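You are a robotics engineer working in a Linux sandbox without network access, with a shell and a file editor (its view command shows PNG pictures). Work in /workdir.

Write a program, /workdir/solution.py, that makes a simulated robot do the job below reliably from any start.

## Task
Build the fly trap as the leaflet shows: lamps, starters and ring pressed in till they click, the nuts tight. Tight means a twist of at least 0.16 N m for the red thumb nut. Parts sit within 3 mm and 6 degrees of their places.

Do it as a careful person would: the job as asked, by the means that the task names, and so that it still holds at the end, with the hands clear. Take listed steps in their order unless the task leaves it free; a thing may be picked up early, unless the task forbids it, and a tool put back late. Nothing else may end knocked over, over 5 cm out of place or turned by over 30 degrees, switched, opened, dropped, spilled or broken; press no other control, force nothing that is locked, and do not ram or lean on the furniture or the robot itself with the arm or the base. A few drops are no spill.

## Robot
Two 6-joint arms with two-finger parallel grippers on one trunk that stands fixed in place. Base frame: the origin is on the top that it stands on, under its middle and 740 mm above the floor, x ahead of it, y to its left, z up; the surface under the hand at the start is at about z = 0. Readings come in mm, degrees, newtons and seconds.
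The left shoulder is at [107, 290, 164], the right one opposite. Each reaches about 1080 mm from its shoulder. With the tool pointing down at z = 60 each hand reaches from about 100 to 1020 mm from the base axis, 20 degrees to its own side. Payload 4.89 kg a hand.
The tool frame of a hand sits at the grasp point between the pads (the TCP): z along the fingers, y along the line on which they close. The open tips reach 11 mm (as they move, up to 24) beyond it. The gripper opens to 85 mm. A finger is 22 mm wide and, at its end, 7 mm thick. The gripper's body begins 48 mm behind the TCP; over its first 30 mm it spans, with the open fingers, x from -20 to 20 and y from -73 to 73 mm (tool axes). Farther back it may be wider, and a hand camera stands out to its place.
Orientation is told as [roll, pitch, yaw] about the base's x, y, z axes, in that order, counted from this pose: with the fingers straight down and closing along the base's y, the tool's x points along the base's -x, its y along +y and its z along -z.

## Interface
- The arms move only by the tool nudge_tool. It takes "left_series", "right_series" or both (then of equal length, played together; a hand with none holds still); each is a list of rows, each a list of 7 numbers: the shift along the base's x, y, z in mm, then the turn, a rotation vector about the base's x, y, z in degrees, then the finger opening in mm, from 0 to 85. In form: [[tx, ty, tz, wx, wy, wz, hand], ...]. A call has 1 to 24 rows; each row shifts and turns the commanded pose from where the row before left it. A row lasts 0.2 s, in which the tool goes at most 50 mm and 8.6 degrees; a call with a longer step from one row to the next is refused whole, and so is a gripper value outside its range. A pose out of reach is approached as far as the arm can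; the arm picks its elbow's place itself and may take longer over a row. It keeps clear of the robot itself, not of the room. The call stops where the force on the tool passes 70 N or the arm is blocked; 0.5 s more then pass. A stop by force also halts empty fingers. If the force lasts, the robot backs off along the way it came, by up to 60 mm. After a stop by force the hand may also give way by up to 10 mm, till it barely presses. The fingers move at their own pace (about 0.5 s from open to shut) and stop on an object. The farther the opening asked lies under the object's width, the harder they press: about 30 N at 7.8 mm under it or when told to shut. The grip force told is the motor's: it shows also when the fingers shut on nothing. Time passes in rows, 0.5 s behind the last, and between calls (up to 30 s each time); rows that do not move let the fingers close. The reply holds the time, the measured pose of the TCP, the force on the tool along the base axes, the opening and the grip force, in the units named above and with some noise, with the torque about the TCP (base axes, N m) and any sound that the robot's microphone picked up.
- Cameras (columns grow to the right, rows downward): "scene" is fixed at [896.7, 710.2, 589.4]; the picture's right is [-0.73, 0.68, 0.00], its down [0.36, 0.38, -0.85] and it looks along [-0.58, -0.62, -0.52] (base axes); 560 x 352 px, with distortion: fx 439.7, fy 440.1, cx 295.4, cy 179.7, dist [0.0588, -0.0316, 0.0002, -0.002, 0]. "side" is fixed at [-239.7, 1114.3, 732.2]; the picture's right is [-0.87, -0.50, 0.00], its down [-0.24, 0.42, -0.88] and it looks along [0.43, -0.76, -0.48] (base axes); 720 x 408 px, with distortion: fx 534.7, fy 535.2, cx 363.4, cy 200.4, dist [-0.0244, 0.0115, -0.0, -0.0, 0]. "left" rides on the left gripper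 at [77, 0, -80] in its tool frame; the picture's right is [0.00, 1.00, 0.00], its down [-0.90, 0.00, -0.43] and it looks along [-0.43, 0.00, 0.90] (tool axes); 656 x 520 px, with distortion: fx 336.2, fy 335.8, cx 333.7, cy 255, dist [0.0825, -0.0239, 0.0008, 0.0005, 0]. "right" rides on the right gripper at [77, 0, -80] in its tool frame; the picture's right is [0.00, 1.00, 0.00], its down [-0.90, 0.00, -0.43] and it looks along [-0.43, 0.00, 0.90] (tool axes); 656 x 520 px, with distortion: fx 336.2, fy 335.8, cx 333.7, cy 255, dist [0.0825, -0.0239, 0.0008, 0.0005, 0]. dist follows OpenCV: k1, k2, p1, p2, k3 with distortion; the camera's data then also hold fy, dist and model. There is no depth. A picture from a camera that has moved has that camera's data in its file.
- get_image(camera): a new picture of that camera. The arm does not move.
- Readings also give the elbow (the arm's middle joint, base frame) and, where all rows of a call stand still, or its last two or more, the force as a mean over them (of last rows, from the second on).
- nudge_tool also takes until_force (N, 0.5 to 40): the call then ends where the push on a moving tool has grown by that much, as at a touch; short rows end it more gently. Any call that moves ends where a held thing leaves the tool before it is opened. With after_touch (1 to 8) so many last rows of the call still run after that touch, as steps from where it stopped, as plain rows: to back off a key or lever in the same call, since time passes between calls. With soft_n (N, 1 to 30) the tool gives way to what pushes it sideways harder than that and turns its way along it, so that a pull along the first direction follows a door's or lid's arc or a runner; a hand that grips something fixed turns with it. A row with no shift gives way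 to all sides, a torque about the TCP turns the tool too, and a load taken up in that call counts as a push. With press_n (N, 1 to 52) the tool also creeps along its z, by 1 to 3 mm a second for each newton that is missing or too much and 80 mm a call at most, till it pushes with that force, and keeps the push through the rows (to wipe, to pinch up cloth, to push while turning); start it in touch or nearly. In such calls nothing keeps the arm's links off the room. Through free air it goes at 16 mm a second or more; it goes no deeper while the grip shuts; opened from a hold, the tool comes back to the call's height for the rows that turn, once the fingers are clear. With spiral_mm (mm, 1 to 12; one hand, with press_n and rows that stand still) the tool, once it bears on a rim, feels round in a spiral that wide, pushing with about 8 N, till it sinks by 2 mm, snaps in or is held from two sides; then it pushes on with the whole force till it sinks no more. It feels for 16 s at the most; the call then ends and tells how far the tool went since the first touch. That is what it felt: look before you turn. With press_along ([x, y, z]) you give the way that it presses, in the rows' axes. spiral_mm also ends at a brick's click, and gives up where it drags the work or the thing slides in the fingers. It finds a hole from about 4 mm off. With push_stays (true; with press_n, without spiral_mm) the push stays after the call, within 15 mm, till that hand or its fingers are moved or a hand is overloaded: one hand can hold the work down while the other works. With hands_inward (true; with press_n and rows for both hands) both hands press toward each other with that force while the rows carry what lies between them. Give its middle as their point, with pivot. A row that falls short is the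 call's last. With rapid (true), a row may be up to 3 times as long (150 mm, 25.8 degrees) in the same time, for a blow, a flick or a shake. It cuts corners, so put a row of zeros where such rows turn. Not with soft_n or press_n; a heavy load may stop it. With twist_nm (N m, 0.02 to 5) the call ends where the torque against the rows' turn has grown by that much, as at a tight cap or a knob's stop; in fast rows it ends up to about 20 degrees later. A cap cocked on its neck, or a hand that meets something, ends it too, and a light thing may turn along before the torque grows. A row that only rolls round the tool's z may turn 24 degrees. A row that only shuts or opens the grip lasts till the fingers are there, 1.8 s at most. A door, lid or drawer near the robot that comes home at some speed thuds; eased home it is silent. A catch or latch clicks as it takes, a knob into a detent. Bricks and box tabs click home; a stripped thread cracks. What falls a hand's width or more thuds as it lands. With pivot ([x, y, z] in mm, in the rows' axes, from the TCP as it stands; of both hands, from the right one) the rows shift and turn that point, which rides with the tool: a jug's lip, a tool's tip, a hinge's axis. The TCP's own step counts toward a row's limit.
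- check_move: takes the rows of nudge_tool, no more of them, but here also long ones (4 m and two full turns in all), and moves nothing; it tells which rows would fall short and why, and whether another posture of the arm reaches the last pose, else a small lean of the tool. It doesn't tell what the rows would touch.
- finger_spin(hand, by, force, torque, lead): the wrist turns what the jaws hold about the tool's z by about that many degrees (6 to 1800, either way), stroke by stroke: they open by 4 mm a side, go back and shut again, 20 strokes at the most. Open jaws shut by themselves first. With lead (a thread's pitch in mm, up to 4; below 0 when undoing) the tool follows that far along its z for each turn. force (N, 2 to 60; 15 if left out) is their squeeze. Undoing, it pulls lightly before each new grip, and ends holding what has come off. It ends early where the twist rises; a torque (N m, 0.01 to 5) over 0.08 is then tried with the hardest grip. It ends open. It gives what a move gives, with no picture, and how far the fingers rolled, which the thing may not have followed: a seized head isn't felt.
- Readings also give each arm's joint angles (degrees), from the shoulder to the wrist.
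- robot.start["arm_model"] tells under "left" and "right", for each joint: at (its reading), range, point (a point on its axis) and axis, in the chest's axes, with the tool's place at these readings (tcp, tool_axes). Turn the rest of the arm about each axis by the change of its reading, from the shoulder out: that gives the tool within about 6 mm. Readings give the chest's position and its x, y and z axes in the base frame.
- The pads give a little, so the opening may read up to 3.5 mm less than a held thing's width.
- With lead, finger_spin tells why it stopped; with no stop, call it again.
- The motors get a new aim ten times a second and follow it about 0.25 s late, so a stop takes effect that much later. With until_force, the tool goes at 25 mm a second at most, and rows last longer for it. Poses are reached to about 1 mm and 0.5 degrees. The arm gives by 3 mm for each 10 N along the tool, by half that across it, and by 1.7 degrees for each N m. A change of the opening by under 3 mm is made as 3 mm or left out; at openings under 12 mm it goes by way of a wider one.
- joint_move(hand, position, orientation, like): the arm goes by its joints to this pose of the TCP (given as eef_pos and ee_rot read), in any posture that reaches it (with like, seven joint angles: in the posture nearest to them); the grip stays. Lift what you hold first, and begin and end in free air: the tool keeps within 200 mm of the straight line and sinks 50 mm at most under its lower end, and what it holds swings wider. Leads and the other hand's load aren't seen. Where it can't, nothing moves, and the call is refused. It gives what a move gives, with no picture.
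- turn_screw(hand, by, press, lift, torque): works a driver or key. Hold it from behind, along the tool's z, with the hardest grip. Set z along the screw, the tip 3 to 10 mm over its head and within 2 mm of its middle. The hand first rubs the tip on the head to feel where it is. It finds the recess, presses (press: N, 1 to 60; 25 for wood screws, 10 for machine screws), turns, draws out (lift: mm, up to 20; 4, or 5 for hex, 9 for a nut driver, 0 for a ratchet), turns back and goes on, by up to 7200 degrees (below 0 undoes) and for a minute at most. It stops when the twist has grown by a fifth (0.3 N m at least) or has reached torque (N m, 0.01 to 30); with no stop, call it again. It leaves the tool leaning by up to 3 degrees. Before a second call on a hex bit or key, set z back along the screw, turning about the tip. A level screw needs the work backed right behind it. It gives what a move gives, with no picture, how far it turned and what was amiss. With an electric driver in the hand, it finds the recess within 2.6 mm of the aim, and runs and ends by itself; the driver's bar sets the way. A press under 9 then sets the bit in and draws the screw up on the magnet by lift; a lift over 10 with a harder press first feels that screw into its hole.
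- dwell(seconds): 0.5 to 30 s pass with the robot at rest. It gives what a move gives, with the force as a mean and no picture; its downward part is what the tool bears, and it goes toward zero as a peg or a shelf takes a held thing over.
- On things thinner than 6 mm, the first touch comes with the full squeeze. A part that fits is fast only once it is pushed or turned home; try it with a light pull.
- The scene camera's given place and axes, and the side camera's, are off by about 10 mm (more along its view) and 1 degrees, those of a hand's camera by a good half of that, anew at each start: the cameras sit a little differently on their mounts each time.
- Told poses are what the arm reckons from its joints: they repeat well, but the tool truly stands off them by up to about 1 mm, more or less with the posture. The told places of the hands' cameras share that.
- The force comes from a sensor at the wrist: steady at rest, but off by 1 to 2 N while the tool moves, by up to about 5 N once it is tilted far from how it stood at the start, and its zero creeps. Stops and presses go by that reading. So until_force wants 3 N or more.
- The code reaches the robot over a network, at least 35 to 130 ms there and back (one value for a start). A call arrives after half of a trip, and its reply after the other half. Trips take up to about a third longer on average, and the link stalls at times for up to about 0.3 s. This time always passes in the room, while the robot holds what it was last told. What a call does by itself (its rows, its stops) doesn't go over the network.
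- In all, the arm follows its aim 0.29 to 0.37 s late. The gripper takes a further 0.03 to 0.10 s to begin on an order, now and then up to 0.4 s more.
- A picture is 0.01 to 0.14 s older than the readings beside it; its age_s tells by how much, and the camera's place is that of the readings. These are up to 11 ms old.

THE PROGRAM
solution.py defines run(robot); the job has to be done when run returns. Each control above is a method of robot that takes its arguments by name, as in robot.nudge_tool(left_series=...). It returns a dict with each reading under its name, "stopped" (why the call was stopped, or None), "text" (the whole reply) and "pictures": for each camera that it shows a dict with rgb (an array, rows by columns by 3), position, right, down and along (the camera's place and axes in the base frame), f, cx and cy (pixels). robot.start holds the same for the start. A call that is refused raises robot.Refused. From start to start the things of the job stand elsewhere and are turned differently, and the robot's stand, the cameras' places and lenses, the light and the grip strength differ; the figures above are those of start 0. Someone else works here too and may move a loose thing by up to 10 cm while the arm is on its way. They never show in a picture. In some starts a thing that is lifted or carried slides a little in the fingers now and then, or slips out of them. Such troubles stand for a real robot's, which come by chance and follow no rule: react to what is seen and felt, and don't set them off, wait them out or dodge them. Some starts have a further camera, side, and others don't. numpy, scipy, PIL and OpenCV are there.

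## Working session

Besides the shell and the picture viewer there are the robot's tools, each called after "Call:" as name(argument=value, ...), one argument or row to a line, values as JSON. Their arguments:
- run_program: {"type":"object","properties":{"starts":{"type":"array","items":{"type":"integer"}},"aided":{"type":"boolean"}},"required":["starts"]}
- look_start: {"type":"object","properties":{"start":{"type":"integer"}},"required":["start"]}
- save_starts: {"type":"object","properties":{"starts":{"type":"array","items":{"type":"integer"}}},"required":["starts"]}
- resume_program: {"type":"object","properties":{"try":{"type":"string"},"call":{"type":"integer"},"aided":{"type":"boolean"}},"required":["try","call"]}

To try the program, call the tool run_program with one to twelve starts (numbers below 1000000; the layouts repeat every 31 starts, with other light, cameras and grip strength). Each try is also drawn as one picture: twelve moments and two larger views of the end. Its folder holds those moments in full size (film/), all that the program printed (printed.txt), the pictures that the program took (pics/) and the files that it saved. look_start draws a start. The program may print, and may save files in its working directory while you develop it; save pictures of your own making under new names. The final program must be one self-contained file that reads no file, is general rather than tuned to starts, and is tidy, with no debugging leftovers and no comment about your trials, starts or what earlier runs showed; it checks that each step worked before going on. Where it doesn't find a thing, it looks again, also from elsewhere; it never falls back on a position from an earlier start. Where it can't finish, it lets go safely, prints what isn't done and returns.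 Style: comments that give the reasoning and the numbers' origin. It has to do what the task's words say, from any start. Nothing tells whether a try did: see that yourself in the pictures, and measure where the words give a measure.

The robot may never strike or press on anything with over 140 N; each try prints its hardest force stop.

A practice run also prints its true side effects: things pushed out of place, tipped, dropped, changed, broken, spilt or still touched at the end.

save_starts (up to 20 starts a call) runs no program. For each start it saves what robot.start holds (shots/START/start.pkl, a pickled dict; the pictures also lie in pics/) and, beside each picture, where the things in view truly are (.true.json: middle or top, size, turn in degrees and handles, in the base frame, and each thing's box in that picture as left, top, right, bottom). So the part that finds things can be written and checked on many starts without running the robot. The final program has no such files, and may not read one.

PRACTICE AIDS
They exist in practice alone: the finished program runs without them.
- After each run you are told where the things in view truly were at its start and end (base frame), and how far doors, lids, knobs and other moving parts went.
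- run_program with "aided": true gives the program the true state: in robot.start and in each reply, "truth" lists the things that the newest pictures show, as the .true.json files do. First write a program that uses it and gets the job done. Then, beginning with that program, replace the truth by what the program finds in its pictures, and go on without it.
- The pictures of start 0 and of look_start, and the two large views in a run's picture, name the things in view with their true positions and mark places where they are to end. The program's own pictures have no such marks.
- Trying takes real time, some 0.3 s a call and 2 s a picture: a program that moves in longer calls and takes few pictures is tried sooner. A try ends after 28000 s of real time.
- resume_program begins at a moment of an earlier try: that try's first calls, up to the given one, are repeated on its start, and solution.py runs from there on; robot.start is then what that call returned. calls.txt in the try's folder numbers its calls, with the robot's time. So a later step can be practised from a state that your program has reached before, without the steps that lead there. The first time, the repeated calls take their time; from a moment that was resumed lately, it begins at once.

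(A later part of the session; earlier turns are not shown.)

```bash
cd /workdir && cat src/f_paths.py src/g_finding.py
```

```text
# ----------------------------------------------------------------------------
# Finding a way. The robot keeps clear of itself but not of the room, so every path is checked here first.
# ----------------------------------------------------------------------------
TRAVEL_GAP = 14.0   # mm kept in fast moves, which lag and cut corners by several mm
LINK_GAP = 8.0      # mm more for the arms' links, whose outlines are only roughly known
SELF_GAP = 12.0     # mm more between the robot's own parts, as check_move wants it
JOINT_WEIGHTS = np.array([1, 1, 0.8, 0.5, 0.5, 0.4])    # about as the lengths that the joints move


class Space:
    """What an arm must keep clear of: these boxes, and the other arm in a given posture."""

    def __init__(self, boxes, other_posture, other_body=None):
        self.fixed = boxes
        # Without a body, the other arm is taken to give way, and only its column counts.
        self.balls = other_posture.balls(0, 1)
        if other_body is not None:
            self.balls = np.vstack([self.balls, other_posture.balls(1) + [0, 0, 0, SELF_GAP]])
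        self.hand = Boxes() if other_body is None else other_body.at(other_posture.tool)

    def gap(self, posture, body, enough=40.0):
        """The least gap of an arm whose hand and load are `body`, looked for up to `enough`."""
        if posture is None:
            return -math.inf
        hand, links = body.at(posture.tool), posture.balls(1)
        rough = min(self.fixed.gap_to_balls(links), self.hand.gap_to_balls(links) - SELF_GAP,
                    ball_gap(links, self.balls), hand.gap_to_balls(self.balls),
                    hand.gap_to_balls(posture.balls(0, 6)), ball_gap(posture.balls(5), posture.balls(0, 3)))
        return min(rough - LINK_GAP, hand.gap(self.fixed + self.hand, enough))

    def least_gap(self, sign, poses, body, enough=40.0, give_up=0.0):
        """The least gap along a path of tool poses; a jump in the joints counts as no way at all."""
        least, last = enough, None
        for pose in poses:
            posture = Posture.reaching(sign, pose)
            if posture is None or (last is not None and abs(posture.joints - last.joints).max() > 30):
                return -math.inf
            least, last = min(least, self.gap(posture, body, enough)), posture
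            if least < give_up:
                break
        return least


def swing(start, end):
    """Joint angles on the straight line between two sets of them, so close that no link moves over 35 mm."""
    return np.linspace(start, end, 2 + int((abs(end - start) * JOINT_WEIGHTS).max() / 2.5))


def swung(sign, start, end):
    return [Posture(sign, joints).tool for joints in swing(start, end)]


def raised(posture, height):
    """The posture with the tool lifted straight up to this height, or as near to it as the arm reaches."""
    for lift in np.arange(height - posture.tool[2, 3], 10, -40):
        higher = Posture.reaching(posture.sign, shift(z=lift) @ posture.tool)
        if higher:
            return higher
    return posture


def explore(is_free, starts, ends):
    """Joint angles that lead from one of the starts to one of the ends, or None. Two trees grow toward angles
    picked at random and toward each other (RRT-Connect); then the corners that can be cut are dropped."""
    def grow(tree, toward, most):
        chain = min(tree, key=lambda chain: norm((chain[-1] - toward) * JOINT_WEIGHTS))
        steps = list(itertools.takewhile(is_free, swing(chain[-1], toward)[1:most]))
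        tree += [chain + steps[-1:]] * bool(steps)
        return chain + steps[-1:]

    trees, chance = ([[joints] for joints in starts], [[joints] for joints in ends]), np.random.default_rng(0)
    for attempt in range(160):
        middle = starts[-1] + chance.random() * (ends[-1] - starts[-1])
        aim = middle + chance.normal(0, 0.6 + attempt / 160, 6) * [35, 25, 25, 25, 15, 40]
        one = grow(trees[attempt % 2], np.clip(aim, JOINT_LOW + 1, JOINT_HIGH - 1), 14)
        two = grow(trees[1 - attempt % 2], one[-1], 100)
        if np.allclose(one[-1], two[-1]):
            rest = (one + two[-2::-1])[::-1 if attempt % 2 else 1]
            corners = [rest.pop(0)]
            while rest:
                far = next(k for k in range(len(rest) - 1, -1, -1) if not k or all(map(is_free, swing(corners[-1], rest[k]))))
                corners, rest = corners + [rest[far]], rest[far + 1:]
            return corners
    return None


def find_way(space, start, end, body):
    """Legs of tool poses from one posture to another, or None. It tries the direct way, then ways over the
    top of everything, then detours."""
    def leg(a, b, poses):
        # Near its ends a way may be as tight as those ends are.
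        need = min(TRAVEL_GAP, tightest if a is start or b is end else TRAVEL_GAP)
        return poses if space.least_gap(start.sign, poses, body, need + 1, need) >= need else None

    def upright_leg(a, b):
        return [] if a is b else leg(a, b, straight(a.tool, b.tool, 20))

    def across(a, b):
        return leg(a, b, straight(a.tool, b.tool, 25)) or leg(a, b, swung(a.sign, a.joints, b.joints))

    def is_free(joints):
        posture = Posture.reaching(start.sign, Posture(start.sign, joints).tool)
        return posture and abs(posture.joints - joints).max() < 1 and space.gap(posture, body, 15) >= TRAVEL_GAP

    gaps = space.gap(start, body), space.gap(end, body)
    if gaps[0] < -6 or gaps[1] <= 0:
        return None
    tightest = max(1.0, min(gaps) - 1.5)
    if tightest >= TRAVEL_GAP - 1.5 or effort(start.tool, end.tool) < 60:
        direct = across(start, end)
        if direct:
            return [direct]
    ups, downs = [start], [end]
    for height in (100, 170, 240, 310, 390, 480):
        up, down = raised(start, height), raised(end, height)
        rise, sink = upright_leg(start, up), upright_leg(down, end)
        ups += [up] * bool(rise)
        downs += [down] * bool(sink)
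        middle = height > 200 and rise is not None and sink is not None and across(up, down)
        if middle:
            return [poses for poses in (rise, middle, sink) if poses]
    corners = explore(is_free, [up.joints for up in ups], [down.joints for down in downs])
    if not corners:
        return None
    middle = [swung(start.sign, a, b) for a, b in zip(corners, corners[1:])]
    legs = [straight(start.tool, middle[0][0], 20), *middle, straight(middle[-1][-1], end.tool, 20)]
    return [poses for poses in legs if effort(poses[0], poses[-1]) > 1]


def parking_places(arm):
    """Postures with the hand high and hanging down, those that point outward and ahead first.
    The last shape is slim enough to stand beside the wall."""
    roll = np.clip(arm.posture.joints[5], -100, 100)
    return [Posture(arm.sign, [pan, shoulder, elbow, shoulder + elbow, 90, roll])
            for pan in (-10, 15, -35, -60, 45, -80, 75, -100, -125, -150, 105, 135)
            for shoulder, elbow in ((-20, 95), (-35, 115), (5, 70), (-20, 52))]


class Workshop:
    """Both arms and all that is known to stand on the table."""

    def __init__(self, robot):
        self.left, self.right = Arm(robot, "left", 1), Arm(robot, "right", -1)
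        self.left.other, self.right.other = self.right, self.left
        self.arms = [self.left, self.right]
        self.things, self.base = [], None
        # Until they are seen, the wall is taken to be as near as the right arm's foot allows,
        # and all room up to the height of the trap and of the leaflet counts as taken.
        self.wall = -505.0
        tiles = Boxes.spanning(*[(x, 800, y, y + 200, 0, z) for x, z in ((245, 130), (290, 180), (560, 270))
                                 for y in range(-800, 800, 200)])
        shoulders = np.vstack([arm.posture.balls(0, 2) for arm in self.arms])    # where these are, nothing stands
        self.unseen = tiles[[k for k in range(len(tiles)) if tiles[[k]].gap_to_balls(shoulders) > 20]]
        self.objection = ""     # the robot's, to the last move that was checked
        self.setbacks = 0       # in the present step

    def table(self):
        return TABLE_NEAR, TABLE_FAR, self.wall, self.wall + TABLE_WIDTH

    def standing(self, but=()):
        return [thing for thing in self.things if thing not in (self.left.held, self.right.held, *but)]

    def load_of(self, support):
        return [thing for thing in self.standing() if thing.support is support]

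    def moved(self, support, change):
        """Notes that a thing has moved, with all that stands on it."""
        for thing in [support] + self.load_of(support):
            thing.pose = thing.rested = change @ thing.pose

    def boxes(self, but=(), top=0.0):
        room = Boxes.spanning((-900, 1200, -900, 900, -60, top), (-900, 1500, -1200, self.wall, 0, 1500))
        return sum((thing.boxes() for thing in self.standing(but)), room + MAST + self.unseen)

    def blinds(self, but=()):
        return sum((thing.boxes() for thing in self.things if thing not in but), Boxes())

    def space(self, arm, but=(), other_gives_way=False, top=0.0):
        return Space(self.boxes(but, top), arm.other.posture, None if other_gives_way else arm.other.body())

    def way(self, arm, goal, other_posture):
        """Legs to a posture while the other arm stands like that, or None."""
        return find_way(Space(self.boxes(), other_posture, arm.other.body()), arm.posture, goal, arm.travelling_body())

    def go(self, arm, goal, then=()):
        """Travels with the other arm where it is; tells whether there was a way. The robot has the last word
        on its own body, also for the tool poses that come next."""
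        legs = [[arm.aim, goal.tool]] if effort(arm.tool, goal.tool) < 3 else self.way(arm, goal, arm.other.posture)
        if not legs:
            return False
        poses = [pose for leg in legs for pose in leg[1:]]
        self.objection = arm.objection(poses[::-math.ceil(len(poses) / (MOST_ROWS - len(then)))][::-1] + list(then))
        if self.objection:
            return False
        legs[0][0] = arm.aim
        stopped = arm.follow(legs)
        if stopped or effort(arm.tool, goal.tool) > 15:
            raise Trouble(f"the {arm.name} arm did not arrive ({stopped or 'out of reach'})")
        return True

    def parkings(self, arm, postures, body):
        """Where the other arm can wait while this one takes these postures; the tight places come last."""
        other, boxes, tight = arm.other, self.boxes(), []
        spaces = [Space(boxes, posture, body) for posture in postures]
        for place in parking_places(other):
            gaps = list(itertools.takewhile(lambda gap: gap > 5, (space.gap(place, other.body()) for space in spaces)))
            if len(gaps) == len(spaces) and min(gaps) > 18:
                yield place
            elif len(gaps) == len(spaces):
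                tight.append(place)
        yield from tight

    def travel(self, arm, tool, then=()):
        """Brings the tool to a pose. The other arm gives way if need be, also for the poses that come next."""
        postures = [Posture.reaching(arm.sign, pose) for pose in (tool, *then)]
        if not all(postures):
            raise NoWay(f"out of the {arm.name} arm's reach")
        apart, body = Space(Boxes(), arm.other.posture, arm.other.body()), arm.travelling_body()
        self.objection = ""
        if all(apart.gap(posture, body) > 4 for posture in postures) and self.go(arm, postures[0], then):
            return
        for parked in (False, True):    # the arm may itself bar the other's way out
            if "robot's body" in self.objection or (parked and not self.park(arm)):
                break
            for place in itertools.islice(self.parkings(arm, postures, body), 6):
                if self.way(arm, postures[0], place) and self.go(arm.other, place):
                    if self.go(arm, postures[0], then):
                        return
                    if "robot's body" in self.objection:
                        break
        raise NoWay(f"no way for the {arm.name} arm")

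    def park(self, arm):
        free = (place for place in parking_places(arm) if self.space(arm).gap(place, arm.body()) > 18)
        return any(self.go(arm, place) for place in itertools.islice(free, 8))
# ----------------------------------------------------------------------------
# Finding things: colour on a map of the table gives a guess, the edges give the pose
# ----------------------------------------------------------------------------
# Hue range (degrees) and saturation range of each material, once the table has been balanced to grey.
COLOURS = {"red": (-12, 10, 0.35, 1), "orange": (13, 26, 0.55, 1), "wood": (26, 38, 0.3, 0.8),
           "green": (120, 165, 0.25, 1), "blue": (218, 250, 0.14, 1), "cream": (5, 55, 0.06, 0.2)}
STANDING = np.eye(4)


def lying(tilt, at, height):
    """A part on its side, tipped by `tilt`, with the point `at` mm up its axis this high over the origin."""
    return shift(z=height) @ turn(y=tilt) @ shift(z=-at)


# Colour, the pieces of the shape that have it, and the ways in which the thing rests on the table.
LOOKS = {
    "base": ("cream", [17], [STANDING]), "roof": ("cream", [0], [STANDING]), "easel": ("cream", [0], [STANDING]),
    **{kind: ("wood", [0], [STANDING]) for kind in ("panel rack", "post rack", "panel board", "post board", "block")},
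    "tray": ("orange", [0, 1], [STANDING]), "nut": ("red", [0], [STANDING, lying(90, 7.5, 11.6)]),
    "lamp": ("blue", [2, 3], [lying(93, 64, 7.6)]), "starter": ("green", [0], [lying(90, 18, 10.5), STANDING]),
    "ring": ("dark", [0, 1, 2], [lying(101.5, 33, 5.8)]),
}


def covered(shot, boxes):
    """Mask of the picture's pixels that these boxes cover."""
    mask = np.zeros((shot.height, shot.width), np.uint8)
    lattice = np.array(list(itertools.product(np.linspace(-1, 1, 4), repeat=3)))
    seen = boxes.at(inv(shot.eye))
    for middle, half, axes in zip(seen.middles, seen.halves, seen.axes):
        points = (lattice * half) @ axes.T + middle
        points = points[points[:, 2] > 8]
        if len(points) > 2:
            cv2.fillConvexPoly(mask, cv2.convexHull(np.rint(shot.pixels(points)).astype(np.int32)), 1)
    return mask > 0


def colour_votes(shot, colour):
    """For each pixel: 1 where it has this colour, -1 on the bare table, 0 on anything else."""
    hue, saturation, value = cv2.split(cv2.cvtColor(cv2.GaussianBlur(shot.rgb, (0, 0), 0.7), cv2.COLOR_RGB2HSV))
    if colour == "dark":
        has = (value < 0.55) & (saturation < 0.3)
    else:
        first, last, least, most = COLOURS[colour]
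        has = ((hue - first) % 360 < last - first) & (saturation > least) & (saturation <= most)
        has &= value > (0.85 if colour == "cream" else 0.2)
    return np.where(has, 1, np.where((saturation < 0.1) & (value > 0.6), -1, 0)).astype(np.float32)


def vote_map(shots, colour, blinds, xs, ys, level):
    """The shots' votes on a grid at this height. Steep views weigh most, as tall things smear in flat ones."""
    grid = np.stack([*np.meshgrid(xs, ys, indexing="ij"), np.full((len(xs), len(ys)), level)], -1)
    votes, weights = np.zeros((2, len(xs), len(ys)), np.float32)
    for shot in shots:
        seen = apply(inv(shot.eye), grid)
        pixels = shot.pixels(seen).astype(np.float32)
        free = (~covered(shot, shot.robot + blinds)).astype(np.float32)
        layers = cv2.remap(np.dstack([colour_votes(shot, colour) * free, free]), pixels, None, cv2.INTER_LINEAR)
        weight = (seen[..., 2] > 20) * ((shot.eye[2, 3] - level) / norm(seen, axis=-1)) ** 6
        votes += layers[..., 0] * weight
        weights += layers[..., 1] * weight
    return votes / np.maximum(weights, 1e-4)


def stencil(pieces, pose, cell, radius):
    """The pieces seen from above: their inside sums to 1, and a rim around them to -0.5."""
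    size = math.ceil(radius / cell) + 4
    inside = np.zeros((2 * size + 1, 2 * size + 1), np.uint8)
    for piece in pieces:
        points = piece.line if isinstance(piece, Tube) else piece.points
        spots = np.rint((apply(pose, points)[:, 1::-1] / cell + size) * 16).astype(np.int32)
        if isinstance(piece, Tube):
            cv2.polylines(inside, [spots], True, 1, max(1, round(1.6 * piece.radius / cell)), shift=4)
        else:
            cv2.fillConvexPoly(inside, cv2.convexHull(spots), 1, shift=4)
    rim = cv2.dilate(inside, np.ones((7, 7), np.uint8)) - inside
    return (inside / inside.sum() - 0.5 * rim / rim.sum()).astype(np.float32)


def guesses(kind, shots, blinds, area):
    """Poses at which the colour's outline fits the kind, best first, with the grid's cell and angle step."""
    colour, which, rests = LOOKS[kind]
    pieces = [SHAPES[kind].pieces[k] for k in which]
    found = []
    for rest in rests:
        points = apply(rest, np.vstack([p.line if isinstance(p, Tube) else p.points for p in pieces]))
        radius = norm(points[:, :2], axis=1).max() + 4
        cell = float(np.clip(radius / 24, 1.5, 5))
        step = 360 / (4 * math.ceil(min(radius / cell, 30) / 2.5))
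        xs, ys = np.arange(area[0], area[1], cell), np.arange(area[2], area[3], cell)
        votes = vote_map(shots, colour, blinds, xs, ys, 0.25 * points[:, 2].min() + 0.75 * points[:, 2].max())
        angles = np.arange(0, 360, step)
        stencils = [stencil(pieces, turn(z=angle) @ rest, cell, radius) for angle in angles]
        size = len(stencils[0]) // 2
        # Only the patches that have some of the colour are worth matching.
        patches = cv2.dilate((cv2.blur(np.maximum(votes, 0), (4, 4)) > 0.4).astype(np.uint8), np.ones((size, size)))
        padded = np.pad(votes, size)
        for j0, i0, wide, high, _ in cv2.connectedComponentsWithStats(patches)[2][1:]:
            patch = padded[i0:i0 + high + 2 * size, j0:j0 + wide + 2 * size]
            scores = np.array([cv2.matchTemplate(patch, s, cv2.TM_CCORR) for s in stencils])
            peaks = scores == maximum_filter(scores, (int(70 / step) | 1, size | 1, size | 1), mode="wrap")
            found += [(scores[k, i, j], shift(xs[i0 + i], ys[j0 + j]) @ turn(z=angles[k]) @ rest, cell, step)
                      for k, i, j in np.argwhere(peaks & (scores > 0.55))]
    return sorted(found, key=lambda guess: -guess[0])


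def moved_about(pivot, values):
    return frame(pivot) @ displaced(values) @ frame(-pivot)


def fit_resting(thing, shots, blinds, reach=0.0, angle=0.0, sigma=None):
    """Fits a thing that lies or stands where it is thought to, within `reach` mm and `angle` degrees, as the first
    shot sees it. The others may differ by 1 mm, as the two arms do. It moves the thing there and returns the fit."""
    def job(k, shot):
        def place(values):
            slack = values[3 + 3 * k:6 + 3 * k] if k else np.zeros(3)
            return seen @ moved_about(middle + slack, values) @ frame(slack) @ pose

        seen = inv(shot.eye)
        return shot, thing.shape, place, (shot.robot + blinds).at(seen)

    pose, middle = thing.pose, thing.middle()
    sweep = {k: (span, span / steps) for k, span, steps in ((0, reach, 8), (1, reach, 8), (5, angle, 5)) if span}
    sigma = sigma or (10 + reach, 10 + reach, 0.4, 0.15, 0.15, 10 + angle)
    fit = Fit([job(k, shot) for k, shot in enumerate(shots)], [*sigma] + [0.8] * (3 * len(shots) - 3), sweep)
    thing.pose = moved_about(middle, fit.values) @ pose
    return fit


def best_views(thing, shots, blinds, count):
    """The shots that show most of the thing, and largest."""
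    def worth(shot):
        points = thing.boxes().grown(-2).corners()
        points = points[points[:, 2] >= np.median(points[:, 2])]
        free = shot.inside(shot.project(points), 3) & ~(shot.robot + blinds).hide(shot.eye[:3, 3], points).any(0)
        return free.mean() ** 2 / norm(shot.eye[:3, 3] - thing.middle())

    worths = [worth(shot) for shot in shots]
    return [shots[k] for k in np.argsort(worths)[::-1][:count] if worths[k] > 0.3 * max(worths)]


def find(kind, count, shots, known, area, sigma=None):
    """Up to `count` things of this kind in the area that aren't among the known ones."""
    blinds = sum((thing.boxes() for thing in known), Boxes())
    tried = []
    for score, pose, cell, step in guesses(kind, shots, blinds, area)[:6 + 8 * count]:
        thing = Thing(kind, pose)
        views = best_views(thing, shots, blinds, 4 if kind in RACKS else 2)
        if views:
            fit = fit_resting(thing, views, blinds, 3 * cell, step, sigma)
            if fit.count >= 15 and fit.share > 0.55:
                tried.append((fit.share + 0.3 * score, thing))
    found = []
    for _, thing in sorted(tried, key=lambda entry: -entry[0]):
        if len(found) < count and thing.boxes().gap(sum((other.boxes() for other in found), blinds)) > -4:
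            found.append(thing)
    return found
```

```bash
cd /workdir && cat src/h_survey.py src/i_holds.py
```

```text
# ----------------------------------------------------------------------------
# The survey of the table, and the cameras' calibration on the base
# ----------------------------------------------------------------------------
# Large things come first: once they are known, they can't be mistaken for the small ones.
KIT = {"roof": 1, "easel": 1, "panel rack": 1, "post rack": 1, "tray": 1, "lamp": 2, "starter": 2, "nut": 4,
       "block": 1, "ring": 1}
UNCALIBRATED = (20, 20, 15, 1.5, 1.5, 15)    # a mount is off by up to 15 mm and 1 degree


def eye_on(target, azimuth, tilt, distance):
    """A camera pose that looks at the target, toward this heading and `tilt` degrees off straight down."""
    return frame(target) @ turn(z=azimuth) @ turn(y=-tilt) @ DOWN @ turn(z=90) @ shift(z=-distance)


def view(shop, arm, eye):
    """A shot from this camera pose, or None where the arm can't get there."""
    tool = arm.tool_for_eye(eye)
    if shop.space(arm, other_gives_way=True).gap(Posture.reaching(arm.sign, tool), arm.body(85)) < TRAVEL_GAP:
        return None
    if not arm.held:
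        arm.asked = 85.0    # open fingers leave the middle of the picture free
    try:
        shop.travel(arm, tool)
    except NoWay:
        return None
    return arm.look()


def measure_table(shop, shot):
    """The table's left edge stands out against the dark floor; the wall runs along its right edge."""
    ys = np.arange(380, 950, 2.0)
    floor = vote_map([shot], "dark", Boxes(), np.arange(60, 460, 8.0), ys, 0).mean(0)
    edge = np.cumsum(floor).argmin()
    if floor[edge:edge + 30].mean() > 0.3:
        shop.wall = min(shop.wall, ys[edge] - TABLE_WIDTH + 12)
        return True
    return False


def calibrate(shop, arm):
    """Finds how the camera sits on its mount. Seen from all round, the base's many edges only stay in one place
    if the mount is right; the hand's own finger pads tie the camera to the tool."""
    base, deck = shop.base, apply(shop.base.pose, (0, 0, DECK))
    shots, sightings = [], []
    for aside, azimuth, tilt, distance in (((0, 0), 0, 0, 290), ((40, 0), 0, 38, 290), ((0, 0), -75, 20, 290),
                                           ((0, 90), -20, 10, 330), ((0, -90), 20, 20, 330), ((0, 0), 90, 22, 290)):
        target = deck + [aside[0], arm.sign * aside[1], 0]
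        shot = view(shop, arm, eye_on(target, arm.sign * azimuth, tilt, distance))
        if shot is None:
            continue
        seen = inv(shot.eye) @ base.pose
        pivot = apply(seen, (0, 0, DECK))
        fit = Fit([(shot, base.shape, lambda v: moved_about(pivot, v) @ seen, shot.robot.at(inv(shot.eye)))],
                  (20, 20, 20, 2, 2, 2), {0: (24, 1.2), 1: (24, 1.2), 2: (20, 4)})
        if fit.share > 0.75:
            shots.append(shot)
            sightings.append(moved_about(pivot, fit.values) @ seen)
    if len(shots) < 4:
        raise Trouble(f"the {arm.name} camera did not see the base often enough to be calibrated")

    def placed(values):
        return moved_about(deck, (*values[6:9], 0, 0, values[9])) @ level

    def seen_in(shot):
        return lambda values: inv(shot.tool @ MOUNT @ displaced(values[:6])) @ placed(values)

    def misfit(values):
        corners = rectangle(60, 100, DECK)
        return np.ravel([apply(seen_in(s)(values), corners) - apply(seen, corners) for s, seen in zip(shots, sightings)])

    level = shift(*base.pose[:2, 3]) @ turn(z=heading(base.pose[:3, 0]))
    jobs = [(shot, base.shape, seen_in(shot), shot.robot.at(inv(shot.eye))) for shot in shots]
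    jobs += [(shot, pads_shape(shot.opening), lambda v: inv(MOUNT @ displaced(v[:6])), Boxes()) for shot in shots[:2]]
    fit = Fit(jobs, (15, 15, 15, 2, 2, 2, 30, 30, 1.0, 5), start=least_squares(misfit, np.zeros(10)).x)
    if min(fit.shares[:len(shots)]) < 0.7:
        raise Trouble(f"the {arm.name} camera's views of the base disagree")
    arm.camera_fix, base.pose = fit.values[:6], placed(fit.values)
    return shots


def lookouts(shop):
    """Camera poses that between them show the whole table, the most telling first.
    The later ones peer in between the arms' feet, and behind the racks and the base."""
    middle = shop.wall + TABLE_WIDTH / 2
    for arm, x, y, azimuth, tilt in (
            (shop.left, 480, middle + 290, 0, 0), (shop.right, 330, middle - 300, 0, 0),
            (shop.left, 200, 250, -60, 0), (shop.right, 200, -250, 60, 0), (shop.left, 620, middle + 100, 0, 20),
            (shop.right, 130, 250, 90, 25), (shop.left, 130, -250, -90, 25), (shop.left, 480, middle + 500, 0, 0),
            (shop.left, 380, middle - 450, -70, 25), (shop.right, 420, middle - 420, -30, 15),
            (shop.left, 330, middle + 200, -90, 0), (shop.right, 330, middle, 90, 0)):
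        yield arm, eye_on((x, y, 0), azimuth, tilt, 500)


def first_look(shop):
    """Measures the table, finds the base and calibrates both cameras; returns all the shots taken."""
    for arm in shop.arms:
        arm.glide(shift(z=max(5.0, 380 - arm.tool[2, 3])) @ arm.tool, FAST)
    shots = []
    for y in (420, 560, 300):
        shots.append(view(shop, shop.left, eye_on((300, y, 0), 0, 0, 540)))
        if shots[-1] and measure_table(shop, shots[-1]):
            break
    middle = shop.wall + TABLE_WIDTH / 2
    for x, y in ((340, 40), (340, 220), (480, 40), (340, -150)):
        shots.append(view(shop, shop.left, eye_on((x, middle + y, 0), 0, 0, 520)))
        found = shots[-1] and find("base", 1, shots[-1:], [], shop.table(), UNCALIBRATED)
        if found:
            shop.base = found[0]
            break
    else:
        raise Trouble("the base is nowhere to be seen")
    shop.things.append(shop.base)
    shots = [shot for shot in shots if shot] + calibrate(shop, shop.left) + calibrate(shop, shop.right)
    for shot in shots:
        shot.eye = shot.tool @ MOUNT @ displaced(shot.arm.camera_fix)
    return shots


def survey(shop):
    """Finds everything on the table, taking further views for as long as something is missing."""
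    shop.things = []
    shots = first_look(shop)
    missing = dict(KIT)
    for count, (arm, eye) in enumerate(lookouts(shop)):
        shot = view(shop, arm, eye)
        shots += [shot] * bool(shot)
        if count == 0 or not shot:
            continue
        for kind in KIT:
            if missing[kind]:
                found = find(kind, missing[kind], shots, shop.things, shop.table())
                missing[kind] -= len(found)
                for thing in found:
                    (first, _), *load = RACKS.get(kind, [(kind, STANDING)])
                    board = Thing(first, thing.pose)
                    shop.things += [board] + [Thing(part, thing.pose @ pose, board) for part, pose in load]
        if not any(missing.values()):
            break
    if any(missing[kind] for kind in ("easel", *RACKS)):
        raise Trouble("the racks and the leaflet were not all found, so the arms can't be moved safely")
    shop.unseen = Boxes()


def close_look(shop, points, azimuths, tilts, distances, but=(), arms=None):
    """A shot that shows these points, from the first free one of the viewpoints, or None."""
    points = np.array(points, float)
    target, blinds = points.mean(0), shop.blinds(but).grown(-0.5)
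    arms = arms or sorted((arm for arm in shop.arms if not arm.held), key=lambda arm: -arm.sign * target[1])
    ranks = itertools.product(*(enumerate(choices) for choices in (azimuths, tilts, distances)))
    for (_, azimuth), (_, tilt), (_, distance) in sorted(ranks, key=lambda trio: sum(rank for rank, _ in trio)):
        eye = eye_on(target, azimuth, tilt, distance)
        if blinds.hide(eye[:3, 3], points).any(0).mean() < 0.2:
            for arm in arms:
                shot = view(shop, arm, eye)
                if shot and shot.robot.hide(shot.eye[:3, 3], points).any(0).mean() < 0.2:
                    return shot
    return None
# ----------------------------------------------------------------------------
# Ways to hold the parts
# ----------------------------------------------------------------------------
class Hold:
    """The pads pinch `width` mm at the point `at` of a part, closing along `across` and coming from `coming`.
    The fingertips go `depth` mm past that point, which lies `aside` mm off the pads' middle line.
    `pose` is the tool's pose in the part's frame."""

    def __init__(self, at, coming, across, width, depth, aside, play, cost):
        self.at, self.width, self.depth, self.cost = np.array(at, float), width, depth, cost
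        self.for_fitting = False    # whether the part can be put in its place like this
        self.opening = min(85.0, max(13.0, width + 2 * play))    # under 12 mm the fingers swing wide first
        ahead, across = -unit(np.array(coming, float)), unit(np.array(across, float))
        axes = np.column_stack([np.cross(across, ahead), across, ahead])
        self.pose = frame(self.at, axes) @ shift(-aside, 0, depth - tip_reach(width))
        self.way_in = -Z            # where the hand comes from, in the tool frame

    def tool(self, thing, before=0.0):
        """The tool's pose on this thing, or so many mm before it gets there."""
        return thing.pose @ self.pose @ frame(before * self.way_in)


def holds_around(at, upward, across, width, depth, leans, cost=0.0, plays=(7.0, 3.0), room=math.inf):
    """Holds from `upward`, leaning about the closing line by each angle, with the camera on either side.
    Where the table lies `room` mm under the pinch, the tips stay 2 mm above it."""
    holds = []
    for lean, side, play in itertools.product(leans, (1, -1), plays):
        coming = apply(turn(*(lean * np.array(across, float))), upward)
        # A leaning finger dips its corner, 8 mm off its middle, lower than its tip. If the tip then fell short of
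        # going 4.5 mm past the pinch, it would squirt the part out; so the pinch moves toward that corner.
        sine, cosine = abs(math.sin(math.radians(lean))), math.cos(math.radians(lean))
        aside = np.clip((min(depth, 4.5) * cosine + 8 * sine - (room - 2)) / sine, 0, 7) if lean else 0.0
        reach = min(depth, (room - 2 - (8 - aside) * sine) / cosine)
        holds.append(Hold(at, coming, side * np.array(across), width, reach, -side * np.sign(lean) * aside, play,
                          cost + abs(lean) / 12 + (play < plays[0]) * 2.5))
    return holds


LEANS = (0, -12, 12, -25, 25, -38, 38, -50, 50)    # the steep ones reach in under the arms' own shoulders
NUT_PINCH = (0, 0, 9)


def holds_from_above(kind):
    """Holds on a part that stands as it will in the trap."""
    if kind == "tray":
        holds = holds_around((-54.5, 0, 11), Z, Y, 14, 8, (-10, 0, -22, -35), room=11)
    elif kind == "roof":
        holds = holds_around((0, 0, 15), Z, X, 44, 8, LEANS[:5], room=11)
    elif kind == "card":
        holds = holds_around((0, 0, 93), Z, X, 3, 13, LEANS[:3], plays=(6.0,))
    elif kind.endswith("grille"):
        holds = holds_around((0, 0, 99), Z, X, 4, 13, LEANS[:3], plays=(6.0,))
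    elif kind == "post":
        holds = [hold for across in (X, Y) for hold in holds_around((0, 0, 97), Z, across, 20, 15, LEANS[:3])]
    elif kind == "lamp":
        holds = holds_around((0, 0, 78), Z, X, 12, 18, (0,))
    elif kind == "ring":
        holds = holds_around((0, 0, 34), Z, X, 6.6, 13, (0,))
    elif kind == "starter":
        holds = holds_around((0, 0, 27), Z, X, 21, 10, (0,))
    elif kind == "block":
        holds = [hold for across in (X, Y) for hold in holds_around((0, 0, 12), Z, across, 39, 8, LEANS, room=12)]
    else:
        holds = [hold for angle in range(0, 180, 30)
                 for hold in holds_around(NUT_PINCH, Z, apply(turn(z=angle), X), 23.5, 4, LEANS, room=9)]
    for hold in holds:
        hold.for_fitting = True
    return holds


# Where the first hand takes a part that lies on its side, leaving its top end free: (height on the axis, width).
LOW_PINCHES = {"lamp": [(18.5, 36), (43, 26.8)], "starter": [(3, 21)], "ring": [(-1, 10), (-3.5, 10), (-6, 10)],
               "post": [(40, 20)], "nut": [(7.5, 23.5)]}
# Further places, good enough to carry it to a better spot.
OTHER_PINCHES = {"lamp": [(60, 26.8), (18.5, 36), (85, 26.8)], "starter": [(18, 21), (32, 21)], "ring": [(33, 34.4)],
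                 "post": [(70, 20)], "nut": [(7.5, 23.5)]}


def is_upright(thing):
    return thing.pose[2, 2] > 0.95


def holds_from_the_side(thing, pinches, leans, cost=0):
    """Holds on a part that lies on its side, from whichever side is up."""
    upward = thing.pose[2, :3] * [1, 1, 0]
    if thing.kind in ("lamp", "ring"):
        upward = X * np.sign(upward[0])
    across = unit(np.cross(Z, upward))
    holds = [hold for rank, (height, width) in enumerate(pinches)
             for hold in holds_around((0, 0, height), thing.pose[2, :3], across, width, 9, leans, cost + rank,
                                      room=apply(thing.pose, (0, 0, height))[2])]
    # The pads must not land on a wider piece beside the pinch: the lamp's housing or the ring's collar.
    return [hold for hold in holds if thing.kind not in ("lamp", "ring")
            or finger_boxes(hold.width + 1).grown([2, 0, 0]).at(hold.pose).gap(thing.shape.boxes) > 0]


def holds_for_passing(thing, cost=0):
    return holds_from_the_side(thing, LOW_PINCHES[thing.kind], LEANS[:7], cost)


def drawn_back(holds, upward):
    """The moderately leaning holds, 6 mm farther back along the table, for a part that lies close to an arm's foot."""
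    shorter = []
    for hold in map(copy.copy, holds):
        back = upward * (hold.pose[:3, 2] @ upward) - hold.pose[:3, 2]
        if 0.3 < norm(back) < 0.7:
            hold.pose, hold.cost, hold.for_fitting = frame(6 * unit(back)) @ hold.pose, hold.cost + 1.5, False
            shorter.append(hold)
    return shorter


def holds_for_carrying(thing):
    upward = thing.pose[2, :3]
    if is_upright(thing):
        holds = holds_from_above(thing.kind)
    else:
        holds = holds_from_the_side(thing, OTHER_PINCHES[thing.kind], LEANS) + holds_for_passing(thing, cost=1)
        if thing.kind == "starter":    # by its two ends
            holds += holds_around((0, 0, 18), upward, Z, 36, 9, LEANS, cost=1, room=10.5)
    if thing.kind == "tray":    # by one of its walls, which are 3 to 7 mm thick
        for x, y, across in ((38.5, 0, X), (0, 43.5, Y), (0, -43.5, Y)):
            holds += holds_around((x, y, 12), Z, across, 5.5, 8, LEANS[:7], cost=1, plays=(6.0,), room=9)
    return holds + drawn_back(holds, upward) if thing.kind in ("nut", "starter") else holds


def turned_alike(kind):
    """The turns about its own axis that leave a part the same."""
    step = {"tray": 360, "post": 90, "nut": 30, "starter": 30}.get(kind, 180)
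    return [turn(z=angle) for angle in range(0, 360, step)]
```

```bash
cd /workdir && cat src/j_picking.py src/k_watching.py
```

```text
# ----------------------------------------------------------------------------
# Picking up, and passing from hand to hand
# ----------------------------------------------------------------------------
STAND_OFF = 60.0    # mm back from a grasp, where the hand takes its last look


def empty_hand(opening):
    return finger_boxes(opening) + hand_boxes(opening)


def backed(tool, distance):
    return tool @ shift(z=-distance)


def foot_room(tool, opening):
    """How far the hand stays from the axes of the arms' feet. The robot refuses to go under some 88 to 100 mm."""
    axes = np.array([(60, y, z, 0) for y in (420, -420) for z in (0, 20, 40, 60)])
    return empty_hand(opening).at(tool).gap_to_balls(axes)


def lifted(tool, thing):
    """Straight up out of a rack. Off the table, a leaning hand also draws away from what it leans to avoid."""
    return frame(42 * Z if thing.support else 30 * Z - 18 * tool[:3, 2] * [1, 1, 0]) @ tool


def plan_pick(shop, thing, holds, suits):
    """Each (arm, hold) that is free to take the thing and `suits` what follows, the cheapest first."""
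    options = []
    for arm in shop.arms:
        # The holds themselves keep the tips off the table, so it is lowered out of the reckoning here.
        space = shop.space(arm, [thing], other_gives_way=True, top=-5.0)
        for hold in holds:
            tool = hold.tool(thing)
            posture = Posture.reaching(arm.sign, tool)
            gap = space.gap(posture, empty_hand(hold.opening), 6)
            if gap > 1.0 and foot_room(tool, hold.opening) > 88:
                stretch = abs(posture.joints[2] - 100) / 25 + max(0, abs(posture.joints[5]) - 110) / 20
                crowding = max(0, 100 - foot_room(tool, hold.opening)) / 1.5
                repeats = sum(user is arm and effort(used.pose, hold.pose) < 40 for user, used in thing.tried)
                options.append((hold.cost + stretch + crowding + 1.5 * repeats + (6 - gap), len(options), arm, hold, space))
    for _, _, arm, hold, space in sorted(options):
        tool, hand = hold.tool(thing), empty_hand(hold.opening)
        # The hand comes in along its fingers or, where that is barred, the way that it will leave.
        for hold.way_in in (-Z, unit(apply(inv(tool), lifted(tool, thing)[:3, 3]))):
            way = straight(tool, hold.tool(thing, STAND_OFF), 12) + straight(tool, lifted(tool, thing), 15)
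            postures = [Posture.reaching(arm.sign, pose) for pose in way]
            if all(space.gap(posture, hand, 2) > 1.0 for posture in postures):
                if any(shop.parkings(arm, postures[::2], hand)) and suits(arm, hold):
                    yield arm, hold
                break


def look_again(shop, thing, shot, least_share=0.5):
    """Corrects a resting thing's pose from a close shot; tells whether it is still about there.
    A panel seen edge on could be anywhere along its slot, so a part in a rack is first placed by the rack."""
    searches, rack = [(5, 6)], thing.support
    if rack:
        seen = Thing(rack.kind, rack.pose)
        fit = fit_resting(seen, [shot], shop.blinds([rack]).grown(-0.5), 5, 3)
        if fit.count >= 25 and fit.share < 0.4:
            return False
        shop.moved(rack, seen.pose @ inv(rack.pose) if fit.count >= 25 else STANDING)
        searches.insert(0, (2, 1, (1.5, 1.5, 0.4, 0.15, 0.15, 1.5)))
    for search in searches:
        seen = Thing(thing.kind, thing.pose)
        fit = fit_resting(seen, [shot], shop.blinds([thing]), *search)
        if fit.count >= 12 and fit.share > least_share:
            thing.pose = seen.pose
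            return True
    return False


def grasp(arm, thing, hold):
    """From the stand-off pose: goes in, shuts the fingers, and checks that they stopped on the part."""
    tool = hold.tool(thing)
    arm.glide(hold.tool(thing, 28))
    touched = arm.feel(tool, 6, 4)
    if effort(arm.tool, tool) > (3 if touched else 8):
        arm.glide(hold.tool(thing, STAND_OFF))
        raise Trouble(f"the fingers were stopped on their way to the {thing.kind}")
    arm.open_to(0)
    # The pads give, so the opening reads up to 3.5 mm under the width.
    if not max(0.4, hold.width - 4.5) < arm.opening < hold.width + 2:
        arm.open_to(hold.opening)
        arm.glide(hold.tool(thing, STAND_OFF))
        raise Trouble(f"the fingers did not close on the {thing.kind}")
    arm.held, arm.grip, arm.hold = thing, squared(inv(arm.tool) @ thing.pose, hold), hold


def approach(shop, thing, holds, suits):
    """Brings a hand to the stand-off pose of a hold; returns that arm and hold."""
    for arm, hold in itertools.islice(plan_pick(shop, thing, holds, suits), 14):
        tool = hold.tool(thing)
        arm.asked = hold.opening
        try:
            shop.travel(arm, hold.tool(thing, STAND_OFF), then=[tool, lifted(tool, thing)])
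            return arm, hold
        except NoWay:
            continue
    raise NoWay(f"no hand can get at the {thing.kind}")


def pick(shop, thing, holds_for, suits):
    """Takes the thing up and returns the arm that has it."""
    for _ in range(4):
        arm, hold = approach(shop, thing, holds_for(thing), suits)
        tool, axes = hold.tool(thing), thing.pose[:3, :3]
        if not look_again(shop, thing, arm.look()):
            raise Gone(thing, "is not where it was")
        if thing.kind in ("nut", "starter") and is_upright(thing):    # round, so the fit's turn means nothing
            thing.pose = frame(thing.pose[:3, 3], axes)
        if effort(tool, hold.tool(thing)) < 25:
            thing.rested = thing.pose
            thing.tried.append((arm, hold))
            grasp(arm, thing, hold)
            arm.glide(lifted(arm.tool, thing), 6)
            return arm
    raise Trouble(f"the {thing.kind} does not stay put")


def plan_handover(shop, giver, thing, grip, width):
    """(giver's tool, taker's hold) for a meeting in mid-air with both hands leaning in like a V, or None."""
    taker, boxes = giver.other, shop.boxes([thing])
    giving = empty_hand(width + 14)
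    best, best_gap = None, 2.5
    for hold in holds_from_above(thing.kind)[::2]:
        if thing.kind == "starter":    # round, so the taker's fingers can always cross the giver's
            hold.pose = turn(z=heading(inv(grip)[:3, 1]) + 90) @ hold.pose
        relative = grip @ hold.pose
        taking = empty_hand(hold.opening)
        apart = taking.at(relative).gap(giving, 12)
        if apart <= best_gap:
            continue
        # The V's frame: z halves the angle between the hands, y points from the right one to the left.
        up = -unit(Z + relative[:3, 2])
        side = giver.sign * unit(relative[:3, 2] - Z)
        vee = frame(apply(grip, hold.at), np.column_stack([np.cross(side, up), side, up]))
        for (x, z), yaw, roll, pitch in itertools.product(((300, 270), (400, 300), (230, 250)), (0, 25, -25),
                                                          (0, 15, -15), (0, 25, -25)):
            tool = shift(x, 0, z) @ turn(z=yaw) @ turn(x=roll) @ turn(y=pitch) @ inv(vee)
            given = Posture.reaching(giver.sign, tool)
            way = straight(tool @ relative, backed(tool @ relative, STAND_OFF), 30)
            taken = Posture.reaching(taker.sign, way[0])
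            if not (given and taken and Posture.reaching(giver.sign, backed(tool, STAND_OFF))):
                continue
            if (Space(boxes, taken).gap(given, giving) > 15
                    and Space(boxes, given, Boxes()).least_gap(taker.sign, way, taking) > 15
                    and giving.at(tool).gap_to_balls(taken.balls()) > 15):
                best, best_gap = (tool, hold), apart
                break
    return best


def squared(grip, hold):
    """The grip without what the pads don't allow: the part can only slide and turn along their faces."""
    meant = inv(hold.pose)
    pinch = apply(meant, hold.at)
    slide = (apply(grip, hold.at) - pinch) * [1, 0, 1]
    return frame(slide) @ moved_about(pinch, [0, 0, 0, *(rotation_between(meant, grip) * Y)]) @ meant


def fit_held(arm, shots, blinds, reach, slip=(0, 0, 0)):
    """Fits the part in the fingers within `reach` mm and degrees, after a slip sideways, outward and round."""
    grip = squared(arm.grip, arm.hold)
    pinch = apply(grip, arm.hold.at)
    grip = moved_about(pinch, (0, 0, 0, 0, slip[2], 0)) @ shift(slip[0], 0, slip[1]) @ grip
    jobs = [(shot, arm.held.shape, lambda v, seen=inv(shot.eye) @ arm.tool: seen @ moved_about(pinch, v) @ grip,
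             (shot.robot.grown(1.0) + blinds).at(inv(shot.eye))) for shot in shots]
    fit = Fit(jobs, (reach / 2, 0.2, reach / 2, 0.05, reach / 3, 0.15),
              {0: (reach, reach / 8), 2: (reach, reach / 8), 4: (reach, reach / 6)})
    fit.grip = moved_about(pinch, fit.values) @ grip
    return fit


SLIPS = (list(itertools.product([0], (0, 9, 18, 27), (0, -12, 12))) + list(itertools.product([0], (0, 9), (-24, 24)))
         + [(sideways, 0, 0) for sideways in (-20, -10, 10, 20)])


def measure_grip(shop, arm, shots):
    """Finds how the part sits in the fingers now. Long edges match even after a slide along them, so slips are
    tried too, and believed where they fit clearly better. One that spoils the plans made so far is a trouble."""
    blinds = shop.blinds([arm.held])
    fit = fit_held(arm, shots, blinds, 4)
    if fit.share < 0.85:
        slipped = max((fit_held(arm, shots, blinds, 6.5, slip) for slip in SLIPS), key=lambda other: other.evidence)
        fit = slipped if slipped.evidence > fit.evidence + 4 + 0.07 * fit.count else fit
    if fit.share < 0.35:
        raise Trouble(f"the {arm.held.kind} does not sit in the hand as it should")
    slid = effort(arm.grip @ frame(arm.hold.at), fit.grip @ frame(arm.hold.at))
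    arm.grip, arm.held.pose = fit.grip, arm.tool @ fit.grip
    if slid > 30:
        raise Trouble(f"the {arm.held.kind} has turned in the fingers")


def hand_over(shop, giver):
    """The other hand takes the part by its top end; returns that arm."""
    thing, taker = giver.held, giver.other
    plan = plan_handover(shop, giver, thing, giver.grip, giver.hold.width)
    if not plan:
        raise NoWay(f"the hands can't meet to pass the {thing.kind}")
    tool, hold = plan
    if taker.tool[2, 3] < 330:    # down there it would be shut in under the giver
        shop.park(taker)
    shop.travel(giver, tool)
    taker.asked = hold.opening
    if not shop.go(taker, Posture.reaching(taker.sign, hold.tool(thing, 40))):
        raise NoWay(f"no way to the {thing.kind} in the other hand")
    shots = [giver.look(), taker.look()]
    measure_grip(shop, giver, shots)
    # The two arms disagree by a millimetre or two, so the taker goes by its own eye.
    seen = Thing(thing.kind, thing.pose)
    if fit_resting(seen, shots[1:], Boxes(), 3, 0, (2, 2, 2, 1, 1, 1)).share < 0.3:
        raise Trouble(f"the {thing.kind} can't be made out in the other hand")
    grasp(taker, seen, hold)
    giver.held, taker.held = None, thing
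    giver.open_to(giver.hold.opening)
    giver.glide(backed(giver.tool, STAND_OFF), 12)
    return taker
# ----------------------------------------------------------------------------
# Lining a held part up with its place. A hand's own camera judges depth poorly, so the idle arm looks on from
# the side. Each camera sees the part and the trap in one picture, which cancels the arms' own errors.
# ----------------------------------------------------------------------------
def post_watcher(shop, arm, points, tools):
    """Brings the idle arm to where it sees these points from the side, clear of the working arm at all these
    tool poses; tells whether it got there. The best view is along the fingers' closing line, across the way
    in which a part can slide, but a nut would be hidden behind a finger from there. The black ring only shows
    from high up, against the roof. After a setback, another side gets its turn."""
    watcher, target = arm.other, np.mean(points, axis=0)
    along = heading(arm.tool[:3, 1])
    best_aside = (65 if arm.held.kind == "nut" else 0) + (0, 0, 30, 50)[shop.setbacks % 4]
    tilts = (45, 35) if arm.held.kind == "ring" else (65, 55, 45, 35)
    postures = [Posture.reaching(arm.sign, tool) for tool in tools]
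    spaces = [Space(shop.boxes(), posture, arm.body(arm.hold.opening)) for posture in postures if posture]
    blinds = shop.blinds([arm.held]).grown(-0.5) + empty_hand(arm.opening).at(arm.tool) + arm.posture.boxes()
    options = []
    for azimuth, tilt, distance in itertools.product(range(0, 360, 15), tilts, (230, 280, 340, 420)):
        eye = eye_on(target, azimuth, tilt, distance)
        hidden = blinds.hide(eye[:3, 3], points).any(0).mean()
        aside = abs(wrap(azimuth - along, 180))
        cost = 8 * hidden + ((aside - best_aside) / 35) ** 2 + (65 - tilt) / 20 + distance / 70
        options += [(cost + dip / 60, len(options), eye @ turn(x=dip)) for dip in (0, 18)]
    tries = 0
    for _, _, eye in sorted(options, key=lambda option: option[:2]):
        posture = Posture.reaching(watcher.sign, watcher.tool_for_eye(eye))
        if all(space.gap(posture, empty_hand(85), 18) > TRAVEL_GAP for space in spaces):
            watcher.asked = 85.0
            if shop.go(watcher, posture):
                return True
            tries += 1
            if tries > 4:
                break
    return False


def fit_trap(shop, shot, reach=4.0):
    """The trap's pose as this shot has it. Posts and roof, once built in, help to tie the base down."""
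    marks = [shop.base] + [thing for thing in shop.load_of(shop.base) if thing.kind in ("post", "roof")]
    pivot, seen = shop.base.middle(), inv(shot.eye)
    jobs = [(shot, mark.shape, lambda v, pose=mark.pose: seen @ moved_about(pivot, v) @ pose,
             (shot.robot.grown(1.5) + shop.blinds([mark]).grown(-0.3)).at(seen)) for mark in marks]
    sweep = {0: (reach, reach / 8), 1: (reach, reach / 8), 5: (reach / 4, reach / 16)}
    fit = Fit(jobs, (reach, reach, 1.0, 0.2, 0.2, reach / 4), sweep)
    fit.moved = moved_about(pivot, fit.values)
    return fit


def place_trap(shop, shot):
    """The trap stands loose and shifts a little under the work, so each look corrects its pose."""
    fit = fit_trap(shop, shot)
    if fit.share > 0.5 and fit.count > 40:
        shop.moved(shop.base, fit.moved)
    return fit


def sight(shop, arm, watched):
    """Shots from the working hand and the watcher, brought into one frame by what both show of the trap."""
    shots = [arm.look()] + ([arm.other.look()] if watched else [])
    fits = [place_trap(shop, shots[0])]
    for shot in shots[1:]:
        fits.append(fit_trap(shop, shot))
        if fits[-1].share > 0.5:
            shot.eye = inv(fits[-1].moved) @ shot.eye
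    if max((fit.share for fit in fits if fit.count > 100), default=1.0) < 0.35:
        raise Gone(shop.base, "is not where it was")
    return shots


def line_up(shop, arm, place, watched):
    """Measures the part in the hand and moves it to `place` on the base, until a look finds little to correct."""
    for _ in range(4):
        measure_grip(shop, arm, sight(shop, arm, watched))
        goal = shop.base.pose @ place @ inv(arm.grip)
        off = effort(arm.tool, goal)
        arm.glide(goal, 8)
        if off < 7:
            return
```

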